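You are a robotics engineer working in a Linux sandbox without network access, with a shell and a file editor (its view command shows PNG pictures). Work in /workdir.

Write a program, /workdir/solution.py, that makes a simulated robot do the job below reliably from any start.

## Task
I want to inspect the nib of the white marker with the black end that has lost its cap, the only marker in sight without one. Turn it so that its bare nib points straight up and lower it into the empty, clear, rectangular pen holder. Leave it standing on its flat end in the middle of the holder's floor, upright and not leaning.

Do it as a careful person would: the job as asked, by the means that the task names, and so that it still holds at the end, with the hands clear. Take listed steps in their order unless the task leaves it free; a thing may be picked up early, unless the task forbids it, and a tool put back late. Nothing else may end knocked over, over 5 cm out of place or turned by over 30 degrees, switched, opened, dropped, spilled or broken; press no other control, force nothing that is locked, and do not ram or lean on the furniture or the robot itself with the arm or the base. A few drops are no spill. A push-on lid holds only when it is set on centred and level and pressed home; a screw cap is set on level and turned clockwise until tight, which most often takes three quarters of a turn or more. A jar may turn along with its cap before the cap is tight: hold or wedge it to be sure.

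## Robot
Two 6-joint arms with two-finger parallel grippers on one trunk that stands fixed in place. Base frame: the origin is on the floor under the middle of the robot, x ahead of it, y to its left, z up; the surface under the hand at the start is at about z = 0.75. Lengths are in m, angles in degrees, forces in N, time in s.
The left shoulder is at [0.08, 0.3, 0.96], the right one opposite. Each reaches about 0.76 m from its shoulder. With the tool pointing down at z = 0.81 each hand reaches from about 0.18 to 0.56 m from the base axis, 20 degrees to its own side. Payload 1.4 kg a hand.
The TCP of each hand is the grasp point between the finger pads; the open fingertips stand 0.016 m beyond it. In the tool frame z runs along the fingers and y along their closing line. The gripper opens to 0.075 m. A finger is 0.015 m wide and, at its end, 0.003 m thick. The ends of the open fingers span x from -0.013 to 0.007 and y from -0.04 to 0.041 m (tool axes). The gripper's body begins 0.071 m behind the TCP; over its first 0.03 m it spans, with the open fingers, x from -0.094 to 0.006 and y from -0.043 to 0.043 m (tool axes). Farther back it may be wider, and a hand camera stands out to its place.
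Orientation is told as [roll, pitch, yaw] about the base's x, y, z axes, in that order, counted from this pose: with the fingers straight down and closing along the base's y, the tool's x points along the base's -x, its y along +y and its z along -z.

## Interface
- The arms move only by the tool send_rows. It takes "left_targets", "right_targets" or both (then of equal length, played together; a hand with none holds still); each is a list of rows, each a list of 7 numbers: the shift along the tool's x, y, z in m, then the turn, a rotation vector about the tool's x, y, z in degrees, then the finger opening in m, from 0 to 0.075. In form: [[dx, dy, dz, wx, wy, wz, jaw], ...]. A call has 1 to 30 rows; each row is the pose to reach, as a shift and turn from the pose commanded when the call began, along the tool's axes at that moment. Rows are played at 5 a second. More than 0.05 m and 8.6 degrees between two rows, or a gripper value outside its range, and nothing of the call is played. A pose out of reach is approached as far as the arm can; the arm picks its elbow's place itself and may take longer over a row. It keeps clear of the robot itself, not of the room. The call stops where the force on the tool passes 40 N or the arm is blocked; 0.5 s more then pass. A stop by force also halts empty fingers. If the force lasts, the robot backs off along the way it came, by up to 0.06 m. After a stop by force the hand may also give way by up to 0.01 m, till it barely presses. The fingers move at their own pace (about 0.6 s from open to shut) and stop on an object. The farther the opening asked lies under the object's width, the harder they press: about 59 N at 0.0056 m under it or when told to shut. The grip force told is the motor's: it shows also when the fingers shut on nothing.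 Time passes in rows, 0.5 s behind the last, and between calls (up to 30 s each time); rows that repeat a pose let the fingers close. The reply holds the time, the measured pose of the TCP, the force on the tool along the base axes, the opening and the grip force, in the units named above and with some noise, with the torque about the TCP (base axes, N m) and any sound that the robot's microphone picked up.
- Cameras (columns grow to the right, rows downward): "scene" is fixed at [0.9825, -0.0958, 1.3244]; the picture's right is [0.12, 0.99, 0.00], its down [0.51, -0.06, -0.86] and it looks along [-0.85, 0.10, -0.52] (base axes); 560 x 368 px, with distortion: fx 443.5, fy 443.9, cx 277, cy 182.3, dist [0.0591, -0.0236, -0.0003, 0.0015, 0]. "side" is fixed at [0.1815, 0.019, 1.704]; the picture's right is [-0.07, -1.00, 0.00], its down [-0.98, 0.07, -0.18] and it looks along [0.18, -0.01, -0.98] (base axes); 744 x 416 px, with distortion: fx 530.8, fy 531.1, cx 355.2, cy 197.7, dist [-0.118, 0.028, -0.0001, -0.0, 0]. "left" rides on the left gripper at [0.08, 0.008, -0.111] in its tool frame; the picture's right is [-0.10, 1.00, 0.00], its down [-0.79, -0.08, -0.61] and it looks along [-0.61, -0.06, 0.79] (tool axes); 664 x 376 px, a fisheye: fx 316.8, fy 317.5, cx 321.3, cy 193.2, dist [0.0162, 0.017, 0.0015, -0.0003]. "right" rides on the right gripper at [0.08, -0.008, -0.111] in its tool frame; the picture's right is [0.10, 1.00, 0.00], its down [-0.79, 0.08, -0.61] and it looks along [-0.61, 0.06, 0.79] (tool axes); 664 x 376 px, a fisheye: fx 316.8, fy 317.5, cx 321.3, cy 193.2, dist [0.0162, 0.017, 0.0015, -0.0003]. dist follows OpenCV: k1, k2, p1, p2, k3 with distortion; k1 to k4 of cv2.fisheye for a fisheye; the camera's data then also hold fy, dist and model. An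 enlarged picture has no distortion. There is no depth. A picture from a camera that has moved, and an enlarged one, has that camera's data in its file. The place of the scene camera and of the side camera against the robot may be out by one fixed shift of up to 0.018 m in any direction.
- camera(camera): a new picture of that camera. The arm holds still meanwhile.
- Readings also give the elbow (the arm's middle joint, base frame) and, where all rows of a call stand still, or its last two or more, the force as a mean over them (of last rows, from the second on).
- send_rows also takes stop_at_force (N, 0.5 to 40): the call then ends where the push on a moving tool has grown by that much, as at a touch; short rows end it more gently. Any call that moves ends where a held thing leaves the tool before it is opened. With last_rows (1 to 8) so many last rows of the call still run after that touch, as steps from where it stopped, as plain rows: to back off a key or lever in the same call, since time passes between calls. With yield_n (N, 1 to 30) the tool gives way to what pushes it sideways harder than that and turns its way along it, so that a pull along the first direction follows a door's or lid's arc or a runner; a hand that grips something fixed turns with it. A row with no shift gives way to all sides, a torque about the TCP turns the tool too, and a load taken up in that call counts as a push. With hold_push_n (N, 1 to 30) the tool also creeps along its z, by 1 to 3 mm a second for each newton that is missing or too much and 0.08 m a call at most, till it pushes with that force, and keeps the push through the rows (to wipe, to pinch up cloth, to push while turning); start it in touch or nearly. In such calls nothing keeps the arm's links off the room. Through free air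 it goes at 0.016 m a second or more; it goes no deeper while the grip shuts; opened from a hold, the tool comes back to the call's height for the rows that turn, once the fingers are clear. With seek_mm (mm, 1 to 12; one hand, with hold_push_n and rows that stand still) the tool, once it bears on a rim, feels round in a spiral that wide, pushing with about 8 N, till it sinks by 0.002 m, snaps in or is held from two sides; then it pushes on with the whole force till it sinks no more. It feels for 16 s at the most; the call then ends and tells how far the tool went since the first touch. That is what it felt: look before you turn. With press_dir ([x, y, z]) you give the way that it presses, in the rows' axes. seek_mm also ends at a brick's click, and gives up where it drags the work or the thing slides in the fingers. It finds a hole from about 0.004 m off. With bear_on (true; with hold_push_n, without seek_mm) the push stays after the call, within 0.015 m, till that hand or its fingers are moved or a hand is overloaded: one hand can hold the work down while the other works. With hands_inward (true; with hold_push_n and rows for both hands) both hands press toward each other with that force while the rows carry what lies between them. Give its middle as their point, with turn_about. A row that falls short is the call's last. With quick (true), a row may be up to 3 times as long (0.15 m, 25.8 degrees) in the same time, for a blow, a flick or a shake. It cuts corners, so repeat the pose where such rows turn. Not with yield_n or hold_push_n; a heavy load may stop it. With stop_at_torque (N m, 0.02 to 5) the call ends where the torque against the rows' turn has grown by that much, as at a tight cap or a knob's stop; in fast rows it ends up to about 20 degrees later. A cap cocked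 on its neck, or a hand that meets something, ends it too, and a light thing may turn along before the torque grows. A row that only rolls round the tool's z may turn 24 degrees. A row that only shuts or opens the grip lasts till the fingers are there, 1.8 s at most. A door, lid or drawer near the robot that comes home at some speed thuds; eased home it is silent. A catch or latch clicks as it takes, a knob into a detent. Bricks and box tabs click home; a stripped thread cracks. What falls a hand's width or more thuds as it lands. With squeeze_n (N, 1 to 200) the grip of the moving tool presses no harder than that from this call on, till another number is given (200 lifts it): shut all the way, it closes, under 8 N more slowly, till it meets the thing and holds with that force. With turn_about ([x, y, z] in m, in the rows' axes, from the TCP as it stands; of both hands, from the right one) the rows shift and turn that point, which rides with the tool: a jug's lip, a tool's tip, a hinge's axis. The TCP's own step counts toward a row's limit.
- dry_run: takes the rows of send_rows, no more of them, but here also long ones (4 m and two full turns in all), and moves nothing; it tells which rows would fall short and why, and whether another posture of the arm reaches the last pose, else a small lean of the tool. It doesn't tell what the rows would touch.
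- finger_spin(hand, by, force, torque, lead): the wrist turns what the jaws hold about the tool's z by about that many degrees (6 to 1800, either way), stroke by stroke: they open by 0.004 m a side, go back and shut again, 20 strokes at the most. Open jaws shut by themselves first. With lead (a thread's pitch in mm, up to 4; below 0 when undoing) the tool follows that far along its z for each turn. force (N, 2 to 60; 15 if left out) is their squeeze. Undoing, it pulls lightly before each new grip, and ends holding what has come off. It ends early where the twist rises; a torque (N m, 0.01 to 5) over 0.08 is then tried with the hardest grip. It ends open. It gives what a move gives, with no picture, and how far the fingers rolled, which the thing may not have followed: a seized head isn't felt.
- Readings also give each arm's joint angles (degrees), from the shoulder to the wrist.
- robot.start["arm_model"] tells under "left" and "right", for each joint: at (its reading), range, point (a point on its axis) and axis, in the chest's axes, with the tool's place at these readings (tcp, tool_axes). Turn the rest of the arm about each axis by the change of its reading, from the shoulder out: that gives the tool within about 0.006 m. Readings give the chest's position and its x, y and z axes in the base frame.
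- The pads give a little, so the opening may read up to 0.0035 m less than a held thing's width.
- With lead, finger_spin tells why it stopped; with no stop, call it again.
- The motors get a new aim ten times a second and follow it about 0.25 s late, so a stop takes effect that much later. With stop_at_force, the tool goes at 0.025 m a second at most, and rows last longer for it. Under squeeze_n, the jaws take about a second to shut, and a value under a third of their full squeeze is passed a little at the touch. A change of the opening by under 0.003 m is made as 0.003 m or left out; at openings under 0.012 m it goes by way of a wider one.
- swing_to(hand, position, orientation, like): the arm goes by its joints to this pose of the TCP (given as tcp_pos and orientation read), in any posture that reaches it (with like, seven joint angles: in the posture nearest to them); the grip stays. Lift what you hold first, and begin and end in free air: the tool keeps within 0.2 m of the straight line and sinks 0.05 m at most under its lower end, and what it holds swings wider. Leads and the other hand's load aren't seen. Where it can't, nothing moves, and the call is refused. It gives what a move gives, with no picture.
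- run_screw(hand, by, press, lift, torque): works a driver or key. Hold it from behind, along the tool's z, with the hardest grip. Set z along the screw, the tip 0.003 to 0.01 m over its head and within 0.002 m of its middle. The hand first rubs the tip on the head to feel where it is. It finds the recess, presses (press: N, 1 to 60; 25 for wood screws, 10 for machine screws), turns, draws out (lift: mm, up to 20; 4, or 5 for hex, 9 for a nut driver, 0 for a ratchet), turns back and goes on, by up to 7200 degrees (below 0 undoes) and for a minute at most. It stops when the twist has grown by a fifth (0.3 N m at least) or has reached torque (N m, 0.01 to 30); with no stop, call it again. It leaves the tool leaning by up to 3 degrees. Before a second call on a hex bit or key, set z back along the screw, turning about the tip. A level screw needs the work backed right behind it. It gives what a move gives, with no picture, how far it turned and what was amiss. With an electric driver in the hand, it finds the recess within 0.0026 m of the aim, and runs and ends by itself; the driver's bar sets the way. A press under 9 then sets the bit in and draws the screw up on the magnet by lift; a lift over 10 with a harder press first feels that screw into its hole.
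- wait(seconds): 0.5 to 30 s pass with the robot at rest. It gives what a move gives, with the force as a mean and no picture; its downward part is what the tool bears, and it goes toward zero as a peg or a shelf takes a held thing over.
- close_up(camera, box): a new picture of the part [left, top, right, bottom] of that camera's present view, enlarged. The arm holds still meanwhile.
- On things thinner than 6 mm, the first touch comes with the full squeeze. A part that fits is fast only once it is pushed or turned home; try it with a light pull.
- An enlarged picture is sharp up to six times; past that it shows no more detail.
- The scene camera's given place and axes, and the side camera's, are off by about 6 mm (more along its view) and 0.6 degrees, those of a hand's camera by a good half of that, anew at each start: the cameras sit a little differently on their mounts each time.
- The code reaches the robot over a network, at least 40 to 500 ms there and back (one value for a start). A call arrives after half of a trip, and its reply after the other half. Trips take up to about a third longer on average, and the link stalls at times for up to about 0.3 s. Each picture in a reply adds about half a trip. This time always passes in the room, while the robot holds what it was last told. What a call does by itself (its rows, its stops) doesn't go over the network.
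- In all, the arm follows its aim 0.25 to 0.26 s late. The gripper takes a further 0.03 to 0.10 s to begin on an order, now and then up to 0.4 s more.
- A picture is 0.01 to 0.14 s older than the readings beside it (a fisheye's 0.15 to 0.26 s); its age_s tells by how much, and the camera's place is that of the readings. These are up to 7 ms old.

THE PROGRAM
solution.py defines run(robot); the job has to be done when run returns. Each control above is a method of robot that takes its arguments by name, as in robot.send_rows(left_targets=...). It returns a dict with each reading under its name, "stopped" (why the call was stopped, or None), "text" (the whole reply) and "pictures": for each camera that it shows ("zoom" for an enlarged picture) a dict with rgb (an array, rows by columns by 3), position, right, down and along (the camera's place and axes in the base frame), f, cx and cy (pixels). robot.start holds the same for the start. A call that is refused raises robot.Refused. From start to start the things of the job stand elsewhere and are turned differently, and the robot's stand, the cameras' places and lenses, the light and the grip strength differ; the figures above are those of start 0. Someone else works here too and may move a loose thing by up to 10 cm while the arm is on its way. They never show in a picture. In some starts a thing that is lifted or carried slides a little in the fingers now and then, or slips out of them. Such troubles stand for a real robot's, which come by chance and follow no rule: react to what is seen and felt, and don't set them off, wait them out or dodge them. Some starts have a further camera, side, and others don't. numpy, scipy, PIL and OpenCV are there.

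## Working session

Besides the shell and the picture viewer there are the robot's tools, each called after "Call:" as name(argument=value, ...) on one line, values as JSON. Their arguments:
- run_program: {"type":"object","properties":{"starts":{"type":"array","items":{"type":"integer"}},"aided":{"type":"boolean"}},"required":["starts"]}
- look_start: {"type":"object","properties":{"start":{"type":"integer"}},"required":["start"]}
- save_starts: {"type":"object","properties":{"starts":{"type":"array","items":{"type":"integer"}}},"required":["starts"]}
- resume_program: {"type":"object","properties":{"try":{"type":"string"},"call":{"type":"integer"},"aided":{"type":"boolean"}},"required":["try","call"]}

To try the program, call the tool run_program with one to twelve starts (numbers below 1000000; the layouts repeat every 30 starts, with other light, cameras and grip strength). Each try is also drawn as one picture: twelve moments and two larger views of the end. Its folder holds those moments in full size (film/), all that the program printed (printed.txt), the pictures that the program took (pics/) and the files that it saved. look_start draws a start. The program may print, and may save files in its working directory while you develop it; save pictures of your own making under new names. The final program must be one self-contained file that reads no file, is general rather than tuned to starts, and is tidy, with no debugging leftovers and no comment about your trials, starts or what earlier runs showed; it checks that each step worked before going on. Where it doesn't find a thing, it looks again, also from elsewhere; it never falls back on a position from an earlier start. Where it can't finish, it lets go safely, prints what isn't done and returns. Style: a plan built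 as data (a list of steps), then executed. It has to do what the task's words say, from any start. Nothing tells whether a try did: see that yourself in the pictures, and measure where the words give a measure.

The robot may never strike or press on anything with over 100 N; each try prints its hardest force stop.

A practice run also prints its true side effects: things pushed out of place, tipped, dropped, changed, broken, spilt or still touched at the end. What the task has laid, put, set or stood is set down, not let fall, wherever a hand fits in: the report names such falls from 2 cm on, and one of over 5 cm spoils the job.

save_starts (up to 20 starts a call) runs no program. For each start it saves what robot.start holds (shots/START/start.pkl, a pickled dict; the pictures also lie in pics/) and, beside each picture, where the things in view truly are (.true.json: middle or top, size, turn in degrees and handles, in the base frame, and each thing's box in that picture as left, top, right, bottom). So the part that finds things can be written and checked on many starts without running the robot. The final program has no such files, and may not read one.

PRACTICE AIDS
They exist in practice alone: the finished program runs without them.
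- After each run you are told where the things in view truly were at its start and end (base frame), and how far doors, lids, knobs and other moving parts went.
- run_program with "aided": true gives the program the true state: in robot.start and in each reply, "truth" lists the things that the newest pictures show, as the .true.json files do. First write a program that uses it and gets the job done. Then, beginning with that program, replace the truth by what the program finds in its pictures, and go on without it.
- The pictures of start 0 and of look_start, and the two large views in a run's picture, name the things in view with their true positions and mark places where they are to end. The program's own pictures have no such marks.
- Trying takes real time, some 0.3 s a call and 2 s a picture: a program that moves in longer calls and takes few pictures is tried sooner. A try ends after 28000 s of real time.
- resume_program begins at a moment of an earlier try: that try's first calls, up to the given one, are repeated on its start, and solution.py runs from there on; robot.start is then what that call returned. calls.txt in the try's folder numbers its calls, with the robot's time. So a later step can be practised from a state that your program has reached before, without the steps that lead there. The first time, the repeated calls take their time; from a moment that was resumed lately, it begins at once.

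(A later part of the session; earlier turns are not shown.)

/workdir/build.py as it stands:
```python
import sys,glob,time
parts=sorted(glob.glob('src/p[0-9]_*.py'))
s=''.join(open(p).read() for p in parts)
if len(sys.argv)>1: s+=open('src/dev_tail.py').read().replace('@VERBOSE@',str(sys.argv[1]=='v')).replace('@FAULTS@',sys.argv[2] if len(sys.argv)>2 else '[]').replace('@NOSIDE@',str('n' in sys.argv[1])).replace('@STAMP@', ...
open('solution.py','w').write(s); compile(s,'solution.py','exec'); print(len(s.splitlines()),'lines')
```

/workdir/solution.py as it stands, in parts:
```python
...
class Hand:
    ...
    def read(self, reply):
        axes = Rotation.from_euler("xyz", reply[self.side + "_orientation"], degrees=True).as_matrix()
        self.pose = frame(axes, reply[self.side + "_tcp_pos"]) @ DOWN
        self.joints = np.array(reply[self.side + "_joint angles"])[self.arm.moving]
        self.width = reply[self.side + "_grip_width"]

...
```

Call:
run_program(starts=[39,48,51,59], aided=true)

```text
start 39: the program ran to its end; ended at 126 s after 71 calls; force stops 0; side effects: none; picture: runs/027_start39/film.png
truly, at the start (base frame, m): black dry-wipe marker middle [0.457, 0.087, 0.758], turned -167.0 degrees; pen holder middle [0.513, -0.03, 0.801], turned -43.0 degrees; scale tare key middle [0.673, 0.335, 0.766], slid to -0.0 (shut 0.0, open 0.002); charging pad middle [0.65, -0.485, 0.754], turned -90.0 degrees; scale power key middle [0.688, 0.446, 0.766], slid to -0.0 (shut 0.0, open 0.002); desk scale middle [0.756, 0.38, 0.759], turned -98.0 degrees; exercise book's left page middle [0.739, 0.099, 0.754], its own corners [[0.627, 0.154, 0.753], [0.644, 0.017, 0.752], [0.852, 0.044, 0.752], [0.835, 0.18, 0.756]], 100%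 lying open; exercise book cover middle [0.74, 0.097, 0.752], turned to 0.0 degrees (shut 180.0, open 0.0); charging pad lead middle [0.751, -0.528, 0.752]
truly, at the end (base frame, m): black dry-wipe marker middle [0.515, -0.028, 0.817], turned 24.0 degrees; pen holder middle [0.513, -0.03, 0.801], turned -43.0 degrees; scale tare key middle [0.673, 0.335, 0.766], slid to -0.0 (shut 0.0, open 0.002); scale power key middle [0.688, 0.446, 0.766], slid to -0.0 (shut 0.0, open 0.002); charging pad middle [0.65, -0.485, 0.754], turned -90.0 degrees; desk scale middle [0.756, 0.38, 0.759], turned -98.0 degrees
truly, parts that move: scale tare key slides from 0 (shut) to 2 (open) mm: -0 at the start, -0 to -0 on the way, -0 at the end; scale power key slides from 0 (shut) to 2 (open) mm: -0 at the start, -0 to -0 on the way, -0 at the end; exercise book cover turns from 180 (shut) to 0 (open) degrees: 0 at the start, 0 to 0 on the way, 0 at the end; controller back button slides from 0 (shut) to 2 (open) mm: -0 at the start, -0 to -0 on the way, -0 at the end; controller pairing button slides from 0 (shut) to 2 (open) mm: -0 at the start, -0 to -0 on the way, -0 at the end; thumb stick turns from 0 (shut) to 20 (open) degrees: 0 at the start, 0 to 0 on the way, 0 at the end
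[0 c0] fault 2 ('slide', 'pick_up', -14, 0.012)
[0 c4] grip left 0 handy h 42 z [-99.6  -1.3  -8.3]
[0 c4] FAULT slide ('slide', 'pick_up', -14, 0.012)
The marker stands nib up in the middle of the pen holder.
[126 c71] end TRUE mid [ 0.1  2.8 67. ] tilt 0 hyaw -43.0 (c71)

start 48: the program ran to its end; ended at 174 s after 127 calls; force stops 0; side effects: none; picture: runs/027_start48/film.png
truly, at the start (base frame, m): black dry-wipe marker middle [0.457, 0.087, 0.758], turned -167.0 degrees; pen holder middle [0.575, -0.017, 0.801], turned 81.0 degrees; right desk drawer middle [0.529, -0.17, 0.652], slid to 0.0 (shut 0.0, open 0.32); scale tare key middle [0.673, 0.335, 0.766], slid to -0.0 (shut 0.0, open 0.002); charging pad middle [0.65, -0.485, 0.754], turned -90.0 degrees; scale power key middle [0.688, 0.446, 0.766], slid to -0.0 (shut 0.0, open 0.002); left desk drawer middle [0.529, 0.55, 0.652], slid to 0.0 (shut 0.0, open 0.32); desk scale middle [0.756, 0.38, 0.759], turned -98.0 degrees; exercise book's left page middle [0.739, 0.099, 0.754], its own corners [[0.627, 0.154, 0.753], [0.644, 0.017, 0.752], [0.852, 0.044, 0.752], [0.835, 0.18, 0.756]], 100% lying open; exercise book cover middle [0.74, 0.097, 0.752], turned to 0.0 degrees (shut 180.0, open 0.0); charging pad lead middle [0.751, -0.528, 0.752]
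truly, at the end (base frame, m): black dry-wipe marker middle [0.574, -0.016, 0.817], turned 74.0 degrees; pen holder middle [0.574, -0.017, 0.801], turned 81.0 degrees; scale tare key middle [0.673, 0.335, 0.766], slid to -0.0 (shut 0.0, open 0.002); scale power key middle [0.688, 0.446, 0.766], slid to -0.0 (shut 0.0, open 0.002); charging pad middle [0.65, -0.485, 0.754], turned -90.0 degrees; right desk drawer middle [0.529, -0.17, 0.652], slid to 0.0 (shut 0.0, open 0.32); desk scale middle [0.756, 0.38, 0.759], turned -98.0 degrees
truly, parts that move: right desk drawer slides from 0 (shut) to 320 (open) mm: 0 at the start, 0 to 0 on the way, 0 at the end; scale tare key slides from 0 (shut) to 2 (open) mm: -0 at the start, -0 to -0 on the way, -0 at the end; scale power key slides from 0 (shut) to 2 (open) mm: -0 at the start, -0 to -0 on the way, -0 at the end; left desk drawer slides from 0 (shut) to 320 (open) mm: 0 at the start, 0 to 0 on the way, 0 at the end; exercise book cover turns from 180 (shut) to 0 (open) degrees: 0 at the start, 0 to 0 on the way, 0 at the end; thumb stick turns from 0 (shut) to 20 (open) degrees: 0 at the start, 0 to 0 on the way, 0 at the end; controller back button slides from 0 (shut) to 2 (open) mm: -0 at the start, -0 to -0 on the way, -0 at the end; controller pairing button slides from 0 (shut) to 2 (open) mm: -0 at the start, -0 to -0 on the way, -0 at the end
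[0 c0] fault 0 ('slide', 'hand_over', 14, 0.008)
[0 c4] grip left 0 handy h 42 z [-100.    -0.2   -0.4]
[39 c26] FAULT slide ('slide', 'hand_over', 14, 0.008)
Could not carry it over the pen holder: the marker cannot be lowered as it sits in the fingers.
The marker stands nib up in the middle of the pen holder.
[174 c127] end TRUE mid [ 1.   0.2 67. ] tilt 0 hyaw 81.0 (c127)

start 51: the program ran to its end; ended at 182 s after 121 calls; force stops 0; side effects: none; picture: runs/027_start51/film.png
truly, at the start (base frame, m): black dry-wipe marker middle [0.457, 0.137, 0.758], turned -167.0 degrees; pen holder middle [0.489, -0.004, 0.801], turned 95.0 degrees; scale tare key middle [0.673, 0.385, 0.766], slid to -0.0 (shut 0.0, open 0.002); charging pad middle [0.65, -0.435, 0.754], turned -90.0 degrees; right desk drawer middle [0.529, -0.12, 0.652], slid to 0.0 (shut 0.0, open 0.32); scale power key middle [0.688, 0.496, 0.766], slid to -0.0 (shut 0.0, open 0.002); exercise book's left page middle [0.739, 0.149, 0.754], its own corners [[0.627, 0.204, 0.753], [0.644, 0.067, 0.752], [0.852, 0.094, 0.752], [0.835, 0.23, 0.756]], 100% lying open; exercise book cover middle [0.74, 0.147, 0.752], turned to 0.0 degrees (shut 180.0, open 0.0); desk scale middle [0.756, 0.43, 0.759], turned -98.0 degrees; charging pad lead middle [0.751, -0.478, 0.752]
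truly, at the end (base frame, m): black dry-wipe marker middle [0.491, -0.004, 0.817], turned 131.0 degrees; pen holder middle [0.489, -0.004, 0.801], turned 95.0 degrees; scale tare key middle [0.673, 0.385, 0.766], slid to -0.0 (shut 0.0, open 0.002); charging pad middle [0.65, -0.435, 0.754], turned -90.0 degrees; scale power key middle [0.688, 0.496, 0.766], slid to -0.0 (shut 0.0, open 0.002); right desk drawer middle [0.529, -0.12, 0.652], slid to 0.0 (shut 0.0, open 0.32)
truly, parts that move: scale tare key slides from 0 (shut) to 2 (open) mm: -0 at the start, -0 to -0 on the way, -0 at the end; right desk drawer slides from 0 (shut) to 320 (open) mm: 0 at the start, 0 to 0 on the way, 0 at the end; scale power key slides from 0 (shut) to 2 (open) mm: -0 at the start, -0 to -0 on the way, -0 at the end; exercise book cover turns from 180 (shut) to 0 (open) degrees: 0 at the start, 0 to 0 on the way, 0 at the end
[0 c0] fault 1 ('slide', 'hand_over', -8, -0.016)
[0 c4] grip left 0 handy h 42 z [-100.     0.1   -1.1]
[30 c20] FAULT slide ('slide', 'hand_over', -8, -0.016)
Could not carry it over the pen holder: the marker cannot be lowered as it sits in the fingers.
The marker stands nib up in the middle of the pen holder.
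[182 c121] end TRUE mid [-0.2 -2.  67. ] tilt 0 hyaw 95.0 (c121)

start 59: the program ran to its end; ended at 96 s after 65 calls; force stops 0; side effects: none; picture: runs/027_start59/film.png
truly, at the start (base frame, m): black dry-wipe marker middle [0.457, 0.087, 0.758], turned -167.0 degrees; pen holder middle [0.484, -0.135, 0.801], turned 85.0 degrees; right desk drawer middle [0.529, -0.17, 0.652], slid to 0.0 (shut 0.0, open 0.32); scale tare key middle [0.673, 0.335, 0.766], slid to -0.0 (shut 0.0, open 0.002); charging pad middle [0.65, -0.485, 0.754], turned -90.0 degrees; scale power key middle [0.688, 0.446, 0.766], slid to -0.0 (shut 0.0, open 0.002); left desk drawer middle [0.529, 0.55, 0.652], slid to 0.0 (shut 0.0, open 0.32); desk scale middle [0.756, 0.38, 0.759], turned -98.0 degrees; exercise book's left page middle [0.739, 0.099, 0.754], its own corners [[0.627, 0.154, 0.753], [0.644, 0.017, 0.752], [0.852, 0.044, 0.752], [0.835, 0.18, 0.756]], 100% lying open; exercise book cover middle [0.74, 0.097, 0.752], turned to 0.0 degrees (shut 180.0, open 0.0); charging pad lead middle [0.751, -0.528, 0.752]
truly, at the end (base frame, m): black dry-wipe marker middle [0.485, -0.136, 0.817], turned 61.0 degrees; pen holder middle [0.484, -0.135, 0.801], turned 85.0 degrees; scale tare key middle [0.673, 0.335, 0.766], slid to -0.0 (shut 0.0, open 0.002); charging pad middle [0.65, -0.485, 0.754], turned -90.0 degrees; scale power key middle [0.688, 0.446, 0.766], slid to -0.0 (shut 0.0, open 0.002); right desk drawer middle [0.529, -0.17, 0.652], slid to 0.0 (shut 0.0, open 0.32); desk scale middle [0.756, 0.38, 0.759], turned -98.0 degrees
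truly, parts that move: right desk drawer slides from 0 (shut) to 320 (open) mm: 0 at the start, 0 to 0 on the way, 0 at the end; scale tare key slides from 0 (shut) to 2 (open) mm: -0 at the start, -0 to -0 on the way, -0 at the end; scale power key slides from 0 (shut) to 2 (open) mm: -0 at the start, -0 to -0 on the way, -0 at the end; left desk drawer slides from 0 (shut) to 320 (open) mm: 0 at the start, 0 to 0 on the way, 0 at the end; exercise book cover turns from 180 (shut) to 0 (open) degrees: 0 at the start, 0 to 0 on the way, 0 at the end; controller pairing button slides from 0 (shut) to 2 (open) mm: -0 at the start, -0 to -0 on the way, -0 at the end; thumb stick turns from 0 (shut) to 20 (open) degrees: 0 at the start, 0 to 0 on the way, 0 at the end
[0 c0] fault 3 ('slide', 'hand_over', 16, 0.0)
[0 c4] grip left 0 handy h 42 z [-100.    -0.3   -0.2]
[29 c19] FAULT slide ('slide', 'hand_over', 16, 0.0)
The marker stands nib up in the middle of the pen holder.
[96 c65] end TRUE mid [-0.9 -1.1 67. ] tilt 0 hyaw 85.0 (c65)
```

```bash
cd /workdir && python3 build.py && wc -l solution.py && awk 'length>120' solution.py | wc -l && python3 -c "import ast;ast.parse(open('solution.py').read())" && grep -n -i -E "open\(|truth|debug|save|imwrite|FAULT|dev_" solution.py
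```

```text
1348 lines
1348 solution.py
0
271:    rng = np.random.default_rng(0)
757:    rng = np.random.default_rng(0)
877:    rng = np.random.default_rng(0)
1286:Step = namedtuple("Step", "goal action tries", defaults=[4])
```

```bash
cd /workdir && sed -n 1,460p solution.py
```

```text
"""Stand the uncapped marker, nib up, in the middle of the clear pen holder.

The barrel barely rises above the holder's rim, so it can only be lowered by
its nib end. One hand picks the marker up and turns it upright, the other takes
it from above, and the first then watches from the side. The arms' readings are
off by degrees, so every fine move is steered by fitting outline models to the
pictures: the marker against the fingers, or the marker against the holder.

Poses are 4x4 matrices; lengths are in metres and angles in degrees. The
marker's frame sits in its flat end with z toward the nib; the holder's frame
sits on the desk under its middle with x along its long side.
"""
from collections import namedtuple
from itertools import chain, product

import cv2
import numpy as np
from scipy.ndimage import gaussian_filter1d
from scipy.spatial.transform import Rotation

X, Y, Z = np.eye(3)
DESK = 0.75

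MARKER_LENGTH = 0.1259
MARKER_RADIUS = 0.0083
MARKER_MIDDLE = 0.06 * Z
HOLDER_HEIGHT = 0.102
HOLDER_MIDDLE = HOLDER_HEIGHT / 2 * Z
HOLDER_FLOOR = 0.003
HOLDER_INSIDE = np.array([0.038, 0.0235])

SQUEEZE = 30
FULLY_OPEN = 0.075
APPROACH_OPENING = 0.045
NARROW_OPENING = 0.027


# ---------------------------------------------------------------- geometry

def unit(v):
    v = np.asarray(v, float)
    return v / np.maximum(np.linalg.norm(v, axis=-1, keepdims=True), 1e-12)


def frame(axes=np.eye(3), origin=(0, 0, 0)):
    axes, origin = np.asarray(axes, float), np.asarray(origin, float)
    pose = np.zeros(np.broadcast_shapes(axes.shape[:-2], origin.shape[:-1]) + (4, 4))
    pose[..., :3, :3], pose[..., :3, 3], pose[..., 3, 3] = axes, origin, 1
    return pose


def shift(by):
    return frame(origin=by)


def turn(axis, degrees):
    angle, cross = np.radians(degrees)[..., None, None], np.cross(np.eye(3), axis)
    return frame(np.eye(3) + np.sin(angle) * cross + (1 - np.cos(angle)) * cross @ cross)


def turn_about(point, rotvec):
    return shift(point) @ frame(Rotation.from_rotvec(rotvec).as_matrix()) @ shift(-np.asarray(point))


def vector(x, y, z):
    return np.stack(np.broadcast_arrays(x, y, z), -1)


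def inverse(pose):
    return np.linalg.inv(pose)


def place(pose, points):
    return np.asarray(points) @ pose[:3, :3].T + pose[:3, 3]


def rotvec(pose):
    return Rotation.from_matrix(pose[..., :3, :3]).as_rotvec()


def orthonormal(rows):
    u, _, vt = np.linalg.svd(np.array(rows, float).T)
    return u @ vt


def angle_between(a, b):
    return np.degrees(np.arccos(np.clip(np.sum(unit(a) * unit(b), -1), -1, 1)))


def swing(a, b):
    """The shortest rotation vector that takes direction a to direction b."""
    return unit(np.cross(a, b)) * np.radians(angle_between(a, b))


def heading(v):
    return np.degrees(np.arctan2(v[..., 1], v[..., 0]))


def blend(a, b, share):
    axes = Rotation.from_rotvec(share * rotvec(b @ inverse(a))).as_matrix() @ a[:3, :3]
    return frame(axes, a[:3, 3] + share * (b[:3, 3] - a[:3, 3]))


def apart(a, b):
    """Distance and angle between two poses."""
    return np.linalg.norm(a[:3, 3] - b[:3, 3]), np.degrees(np.linalg.norm(rotvec(b @ inverse(a))))


def along_axis(reference, foot, axis):
    """The marker pose with this foot and axis whose spin, which does not show, is nearest to reference."""
    return shift(foot) @ turn_about(np.zeros(3), swing(reference[:3, 2], axis)) @ frame(reference[:3, :3])


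def lying(middle, yaw):
    """The marker lying on the desk, its x pointing up."""
    return shift([*middle[:2], DESK + MARKER_RADIUS]) @ turn(Z, yaw + 180) @ turn(Y, -90) @ shift(-MARKER_MIDDLE)


def levelled(holder):
    return shift([*place(holder, HOLDER_MIDDLE)[:2], DESK]) @ turn(Z, heading(holder[:3, 0]))


# ------------------------------------------------------------------ vision

WIRE, WHITE, BLACK = range(3)
WEIGHT = np.array([1.0, 1.0, 2.5])
WALL_DIMMING = 2.2
Outline = namedtuple("Outline", "points along outward kind")
Fit = namedtuple("Fit", "pose middle covariance support seen outline")


class View:
    """A picture as two maps, 'pale' (against yellow wood) and 'light', with its lens."""

    def __init__(self, picture, mount=np.zeros(3)):
        self.axes = orthonormal([picture[k] for k in ("right", "down", "along")])
        self.eye = np.array(picture["position"], float) + self.axes @ mount
        self.focal = np.array([picture["f"], picture.get("fy", picture["f"])], float)
        self.centre = np.array([picture["cx"], picture["cy"]], float)
        self.fisheye = picture.get("model") == "fisheye"
        self.lens = np.r_[picture.get("dist", []), np.zeros(5)][:5]
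        rgb = np.asarray(picture["rgb"], np.float32)
        rgb = rgb / max(float(np.median(rgb.max(2))), 60.0)
        self.maps = np.dstack([rgb[..., 2] - 0.6 * rgb[..., 0], (rgb[..., 0] + rgb[..., 1]) / 2])
        self.size = np.array(rgb.shape[1::-1])

    def project(self, points):
        x, y, z = np.moveaxis((points - self.eye) @ self.axes, -1, 0)
        k = self.lens
        if self.fisheye:
            r = np.hypot(x, y) + 1e-12
            a = np.minimum(np.arctan2(r, z), 1.5)
            gain = a * np.polyval([k[3], k[2], k[1], k[0], 1], a * a) / r
            u, v = x * gain, y * gain
        else:
            x, y = x / np.maximum(z, 1e-3), y / np.maximum(z, 1e-3)
            r2 = np.minimum(x * x + y * y, 1.2)
            gain = np.polyval([k[4], k[1], k[0], 1], r2)
            u = x * gain + 2 * k[2] * x * y + k[3] * (r2 + 2 * x * x)
            v = y * gain + 2 * k[3] * x * y + k[2] * (r2 + 2 * y * y)
        return np.stack([u, v], -1) * self.focal + self.centre

    def shows(self, points, border=2):
        pixels = self.project(points)
        return np.all((pixels >= border) & (pixels <= self.size - 1 - border), -1)

    def sample(self, points):
        pixels = np.clip(self.project(points), -1, self.size).astype(np.float32)
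        return cv2.remap(self.maps, pixels[..., 0], pixels[..., 1], cv2.INTER_LINEAR,
                         borderMode=cv2.BORDER_REPLICATE)


def outline_of(samples):
    points, along, outward, kind = (np.array(column) for column in zip(*samples))
    return Outline(points, unit(along), outward, kind)


def stroke(a, b, count, kind, outward=Z):
    a, b = np.array(a), np.array(b)
    return [(a + (b - a) * (i + 0.5) / count, b - a, outward, kind) for i in range(count)]


def holder_outline(eye=None):
    """The holder's pale edges: three loops, rounded at three corners, and four posts."""
    a, b, r = 0.0407, 0.0263, 0.009
    samples = []
    for z in (0.0021, 0.0904, 0.1006):
        samples += stroke((0.003 - a, -b, z), (a - r, -b, z), 12, WIRE)
        samples += stroke((a, r - b, z), (a, b - r, z), 7, WIRE)
        samples += stroke((a - r, b, z), (r - a, b, z), 12, WIRE)
        samples += stroke((-a, b - r, z), (-a, 0.003 - b, z), 7, WIRE)
        for (sx, sy), t in product(((1, -1), (1, 1), (-1, 1)), np.radians([28, 62])):
            point = [sx * (a - r + r * np.cos(t)), sy * (b - r + r * np.sin(t)), z]
            samples.append((point, [-sx * np.sin(t), sy * np.cos(t), 0], Z, WIRE))
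    for x, y in product((-0.038, 0.038), (-0.0236, 0.0236)):
        samples += stroke((x, y, 0.007), (x, y, 0.088), 14, WIRE)
    return outline_of(samples)


def marker_outline(eye, span=(-1, 1)):
    """The marker's silhouette and colour steps as seen from eye, between two heights."""
    toward = unit([eye[0], eye[1], 0])
    across = np.cross(Z, toward)
    samples = []
    for low, high, r_low, r_high, count, kind in (
            (0.004, 0.008, 0.0077, 0.0079, 2, BLACK), (0.011, 0.101, MARKER_RADIUS, MARKER_RADIUS, 24, WHITE),
            (0.105, 0.1115, 0.0057, 0.0055, 3, WHITE), (0.1125, 0.12, 0.005, 0.0027, 3, WHITE),
            (0.1213, 0.1243, 0.002, 0.0016, 1, BLACK)):
        slope = (r_high - r_low) / (high - low)
        cosine = np.clip((r_low + slope * (eye[2] - low)) / np.hypot(*eye[:2]), -0.9, 0.9)
        for side in (-1, 1):
            radial = cosine * toward + side * np.sqrt(1 - cosine ** 2) * across
            samples += stroke(low * Z + r_low * radial, high * Z + r_high * radial, count, kind, radial)
    round_foot = np.linspace(-50, 50, 5)
    for z, radius, angles, outward, kind in (
            (0.0003, 0.0064, round_foot + 180 * (eye[2] < 0), -Z, BLACK),
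            (0.0083, 0.0082, round_foot, Z, BLACK),
            (0.1033, 0.0081, (-122, 122) if eye[2] > 0.1033 else (-58, 58), Z, WHITE),
            (0.1203, 0.0023, (-20, 20), -Z, BLACK), (MARKER_LENGTH, 0.0, (0, 0), Z, BLACK)):
        for t in np.radians(angles):
            radial = np.cos(t) * toward + np.sin(t) * across
            samples.append((z * Z + radius * radial, np.cross(Z, radial), outward, kind))
    return outline_of([s for s in samples if span[0] <= s[0][2] <= span[1]])


def finger_outline(eye=None):
    """The edges of the fully open fingers as their own camera sees them, in the tool frame."""
    corners = np.array([(-8, 37.7, 15), (-40, 39.3, -20), (6, 40.85, 14), (7.5, 42.45, -6), (10, 49.9, -35),
                        (6, 39, 15.7)]) / 1000
    samples = []
    for side in (-1, 1):
        inner_tip, inner_root, outer_tip, knee, outer_root, tip = corners * [1, side, 1]
        samples += stroke(inner_tip, inner_root, 10, BLACK, -side * Y)
        samples += stroke(outer_tip, knee, 5, BLACK, side * Y) + stroke(knee, outer_root, 7, BLACK, side * Y)
        samples += stroke(tip - 0.0005 * Y, tip + 0.0005 * Y, 3, BLACK, Z)
    return outline_of(samples)


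def edge_strength(view, pose, outline, reach, fine):
    """How well each offset across each outline point looks like its kind of edge, from 0 to 1."""
    points = place(pose, outline.points)
    along = outline.along @ pose[:3, :3].T
    normal = unit(np.cross(along, points - view.eye))
    normal *= np.where(np.sum(normal * (outline.outward @ pose[:3, :3].T), 1) < 0, -1, 1)[:, None]
    grain = max(np.linalg.norm(points.mean(0) - view.eye) / view.focal[0], 0.0004)
    step = grain / (2 if fine else 1)
    offsets = np.arange(-int(reach / step) - 4, int(reach / step) + 5) * step
    lines = points[:, None] + normal[:, None] * offsets[:, None]
    profile = np.mean([view.sample(lines + s * along[:, None]) for s in (-0.0008, 0, 0.0008)], 0)
    profile = gaussian_filter1d(profile, 0.9 * grain / step, axis=1)

    def beside(distance):
        k, index = max(1, round(distance / step)), np.arange(len(offsets))
        return profile[:, np.maximum(index - k, 0)], profile[:, np.minimum(index + k, index[-1])]

    inner, outer = (p[..., 0] for p in beside(0.0013 + 1.2 * grain))
    wire = (profile[..., 0] - 0.35 * np.minimum(inner, outer) - 0.65 * np.maximum(inner, outer)) / 0.15
    inner, outer = beside(grain)
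    paler, lighter = np.moveaxis(inner - outer, -1, 0)
    white = np.maximum(paler / 0.3, 0.8 * np.tanh(np.abs(lighter) / 0.15))
    strength = np.choose(outline.kind[:, None], [wire, white, -lighter / 0.3])
    seen = view.shows(points)
    return np.tanh(np.maximum(strength, 0)) * seen[:, None], offsets, points, normal, seen


def fit_outline(view, model, pose, slack, swivel):
    """Move a model from pose, by about slack and swivel, till its outline lies on the picture's edges."""
    spread = np.r_[[slack] * 3, [np.radians(swivel)] * 3]
    prior = np.diag(spread ** -2.0)
    moved = np.zeros(6)
    rng = np.random.default_rng(0)
    for scale in (1.0, 1.0, 0.3, 0.0, 0.0, 0.0):
        outline = model(place(inverse(pose), view.eye))
        search = scale > 0
        reach = 0.005 + scale * 2.5 * (slack + 0.05 * spread[3])
        strength, offsets, points, normal, seen = edge_strength(view, pose, outline, reach, not search)
        step, middle = offsets[1] - offsets[0], points.mean(0)
        jacobian = np.c_[normal, np.cross(points - middle, normal)]
        peaked = strength ** 2 if search else strength ** 4
        share = WEIGHT[outline.kind] / max(WEIGHT[outline.kind] @ seen, 1)

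        def at(table, twists):
            index = np.clip(np.rint((twists @ jacobian.T - offsets[0]) / step).astype(int), 0, len(offsets) - 1)
            return table[np.arange(len(table)), index]

        def descend(twist, widths):
            for width in np.maximum(widths, step):
                pull = peaked * np.exp(-0.5 * ((offsets - (jacobian @ twist)[:, None]) / width) ** 2)
                mass = pull.sum(1) + 1e-9
                weight = 0.5 / width ** 2 * mass / (mass + 0.1 * width / step)
                information = jacobian.T @ (jacobian * weight[:, None]) + prior
                twist = np.linalg.solve(information, jacobian.T @ (weight * (pull @ offsets) / mass) - prior @ moved)
            return twist, information

        def merit(table, twists):
            return at(table, twists) @ share - 0.002 * np.sum(((twists + moved) / spread) ** 2, 1)

        if search:
            blurred = gaussian_filter1d(strength, 0.0012 / step, axis=1)
            modes = np.linalg.eigh((jacobian * spread).T @ (jacobian * spread))[1].T * spread * scale
            twists = np.vstack([np.zeros(6), rng.normal(size=(int(6000 * scale), 6)) @ modes])
            for _ in range(4):
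                best = twists[np.argsort(-merit(blurred, twists))[:12]]
                leaps = rng.normal(size=(100, 12, 6)) * rng.choice([0, 0, 0.2, 1], (100, 12, 6))
                tries = np.concatenate([best[None], best + leaps @ modes])
                twists = tries[merit(blurred, tries.reshape(-1, 6)).reshape(-1, 12).argmax(0), np.arange(12)]
            best = twists
            best = np.array([descend(t, [0.002, 0.0015, 0.001, 0.001, 0.0007, 0.0007])[0] for t in best])
            twist = best[np.argmax(merit(strength, best))]
        else:
            twist, information = descend(np.zeros(6), [0.0008] + [0.0005] * 5)
        pose = shift(twist[:3]) @ turn_about(middle, twist[3:]) @ pose
        moved += twist
    return Fit(pose, middle, np.linalg.inv(information), at(strength, twist[None])[0], seen, outline)


def support(fit, low=-1, high=1):
    """The share of the outline's visible points, between two heights, that the picture bears out."""
    height = fit.outline.points[:, 2]
    chosen = fit.seen & (height >= low) & (height <= high)
    weights = WEIGHT[fit.outline.kind] * chosen
    return np.minimum(fit.support / 0.6, 1) @ weights / max(weights.sum(), 1)


def fit_widely(view, model, pose, doubt):
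    """The best fit over starts that lie up to doubt away from pose, across the line of sight."""
    middle = place(pose, model(X).points).mean(0)
    steps = np.arange(-int(doubt / 0.016), int(doubt / 0.016) + 1) * 0.016
    best = None
    for right, down in sorted(product(steps, steps), key=np.linalg.norm):
        if np.hypot(right, down) > doubt or (best and support(best) > 0.85):
            break
        nod = swing(middle - view.eye, middle + view.axes @ [right, down, 0] - view.eye)
        fit = fit_outline(view, model, turn_about(view.eye, nod) @ pose, min(doubt / 2, 0.01), 4)
        if best is None or support(fit) * fit.seen.mean() ** 0.3 > support(best) * best.seen.mean() ** 0.3:
            best = fit
    return best


def against(marker, holder, eye):
    """Two fits of one picture as the marker's foot and lean in the holder's frame, with their covariance."""
    relative, axes = inverse(holder.pose) @ marker.pose, holder.pose[:3, :3]
    ray = unit(marker.middle - eye) @ axes
    blind = np.array([[*0.004 * ray, 0, 0], [0, 0, 0, *0.06 * unit(ray[:2])]])
    covariance = np.diag([0.0005] * 3 + [0.005] * 2) ** 2 + blind.T @ blind
    for fit in (marker, holder):
        at_foot = np.c_[np.eye(3), np.cross(np.eye(3), marker.pose[:3, 3] - fit.middle).T]
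        at_axis = np.c_[np.zeros((3, 3)), np.cross(np.eye(3), marker.pose[:3, 2]).T]
        jacobian = np.vstack([axes.T @ at_foot, axes.T[:2] @ at_axis])
        covariance = covariance + jacobian @ fit.covariance @ jacobian.T
    return np.r_[relative[:3, 3], relative[:2, 2]], covariance


def fuse(estimates):
    """The weighted mean of (value, covariance) pairs, in which one that disagrees with the rest counts little."""
    values = np.array([value for value, _ in estimates])
    information = np.linalg.inv([covariance for _, covariance in estimates])

    def trust(mean):
        return 1 / (1 + np.einsum("ni,nij,nj->n", values - mean, information, values - mean) / 25) ** 2

    def mean_with(weights):
        weighted = information * weights[:, None, None]
        return np.linalg.solve(weighted.sum(0), np.einsum("nij,nj->i", weighted, values))

    subsets = [np.array(chosen) for chosen in product((0.0, 1.0), repeat=len(values)) if any(chosen)]
    return mean_with(trust(max(map(mean_with, subsets), key=lambda mean: trust(mean).sum())))


CELL = 0.002
GRID = np.stack(np.meshgrid(np.arange(0.16, 0.80, CELL), np.arange(-0.56, 0.56, CELL), indexing="ij"), -1)


def plane_map(view, height):
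    """The picture's paleness on a level plane, and where the picture covers that plane."""
    points = np.dstack([GRID, np.full(GRID.shape[:2], height)])
    return view.sample(points)[..., 0], view.shows(points)


def moved_map(image, by):
    matrix = np.array([[1, 0, -by[1] / CELL], [0, 1, -by[0] / CELL]])
    return cv2.warpAffine(image, matrix, image.shape[::-1], borderMode=cv2.BORDER_REPLICATE)


def streak_map(image, along, length, width):
    """Where the image holds a pale streak of this direction and width, darker on both sides."""
    half = int(length / CELL / 2) + 1
    cells = np.stack(np.mgrid[-half:half + 1, -half:half + 1], -1) * CELL
    across = np.array([-along[1], along[0]])
    kernel = (np.abs(cells @ along) <= length / 2) * np.exp(-0.5 * (cells @ across / (width / 4)) ** 2)
    mean = cv2.filter2D(image, -1, (kernel / kernel.sum()).astype(np.float32))
    return mean - np.maximum(moved_map(mean, across * width * 1.15), moved_map(mean, -across * width * 1.15))


def peaks(scores, angles, count):
    """The best separate places in a stack of score maps, as (x, y, angle)."""
    best, which = np.max(scores, 0), np.argmax(scores, 0)
    found = []
    for _ in range(count):
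        cell = np.unravel_index(np.argmax(best), best.shape)
        if best[cell] <= 0:
            break
        found.append((*GRID[cell], angles[which[cell]]))
        best[np.linalg.norm(GRID - GRID[cell], axis=-1) < 0.03] = 0
    return found


def marker_guesses(view):
    """Poses at which a short pale bar lies on the desk, each both ways round."""
    pale, covered = plane_map(view, DESK + MARKER_RADIUS)
    angles, scores = np.arange(0, 180, 10), []
    for angle in angles:
        along = turn(Z, angle)[:2, 0]
        bar = np.tanh(streak_map(pale, along, 0.04, 0.018) / 0.4)
        body = np.minimum(moved_map(bar, along * 0.027), moved_map(bar, -along * 0.027))
        beyond = np.maximum(moved_map(bar, along * 0.085), moved_map(bar, -along * 0.085))
        scores.append((body - 0.5 * np.maximum(beyond, 0)) * covered)
    return [lying((x, y), angle + flip) for x, y, angle in peaks(np.array(scores), angles, 3) for flip in (0, 180)]


def inside_guesses():
    """Poses in which the marker can stand or lean inside the holder, in the holder's frame."""
    spots = np.array([*product((-1, 0, 1), repeat=2)]) * (HOLDER_INSIDE - 0.012)
    return [along_axis(np.eye(4), [*foot, HOLDER_FLOOR], [*(top - foot), HOLDER_HEIGHT])
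            for foot, top in product(spots, spots)]


def holder_guesses(view):
    """Poses at which two thin pale rectangles lie one above the other."""
    angles = np.arange(0, 180, 10)
    scores = np.zeros((len(angles),) + GRID.shape[:2], np.float32)
    for height, weight in ((HOLDER_HEIGHT - 0.002, 1.0), (0.002, 0.6)):
        pale, covered = plane_map(view, DESK + height)
        lines = [cv2.dilate(np.tanh(np.maximum(streak_map(pale, turn(Z, a)[:2, 0], 0.03, 0.005), 0) / 0.12) * covered,
                            np.ones((3, 3), np.uint8)) for a in angles]
        for i, angle in enumerate(angles):
            axes, crosswise = turn(Z, angle)[:2, :2], lines[(i + len(angles) // 2) % len(angles)]
            for side in (-1, 1):
                scores[i] += weight * moved_map(crosswise, axes @ [side * 0.0407, 0])
                for x in (-0.016, 0.016):
                    scores[i] += weight * 0.6 * moved_map(lines[i], axes @ [x, side * 0.0263])
    return [shift([x, y, DESK]) @ turn(Z, angle) for x, y, angle in peaks(scores, angles, 4)]


# -------------------------------------------------------------- kinematics

DOWN = frame(np.diag([-1.0, 1.0, -1.0]))
JOINT_MARGIN = 8.0
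FINGER_BALLS = np.array([(-1, 1, 8, 8), (-9, 4, -8, 16), (-2, 9, -35, 18), (-32, 6, -34, 19),
                         (-56, 8, -54, 18), (-82, 10, -60, 19), (-2, 12, -58, 17)]) / 1000
FINGER_CORNERS = np.array([[(6, 3, 16), (-7, 3, 16)], [(8, 5, -6), (-28, 5, -6)], [(10, 12, -35), (-53, 12, -33)]])
FINGER_EDGES = np.linspace(FINGER_CORNERS[:-1], FINGER_CORNERS[1:], 12).reshape(-1, 3) / 1000
BODY_BALLS = np.array([(-16, 24, -74, 27), (-16, -24, -74, 27), (-72, 24, -74, 27), (-72, -24, -74, 27),
                       (-50, 0, -105, 42), (-43, 0, -160, 46), (8, 0, -122, 16), (34, 0, -122, 14),
                       (60, 0, -122, 14), (88, 0, -120, 20)]) / 1000


class Arm:
    """One arm's joints, and the balls that stand for its bulk. All methods take stacks of postures."""
```

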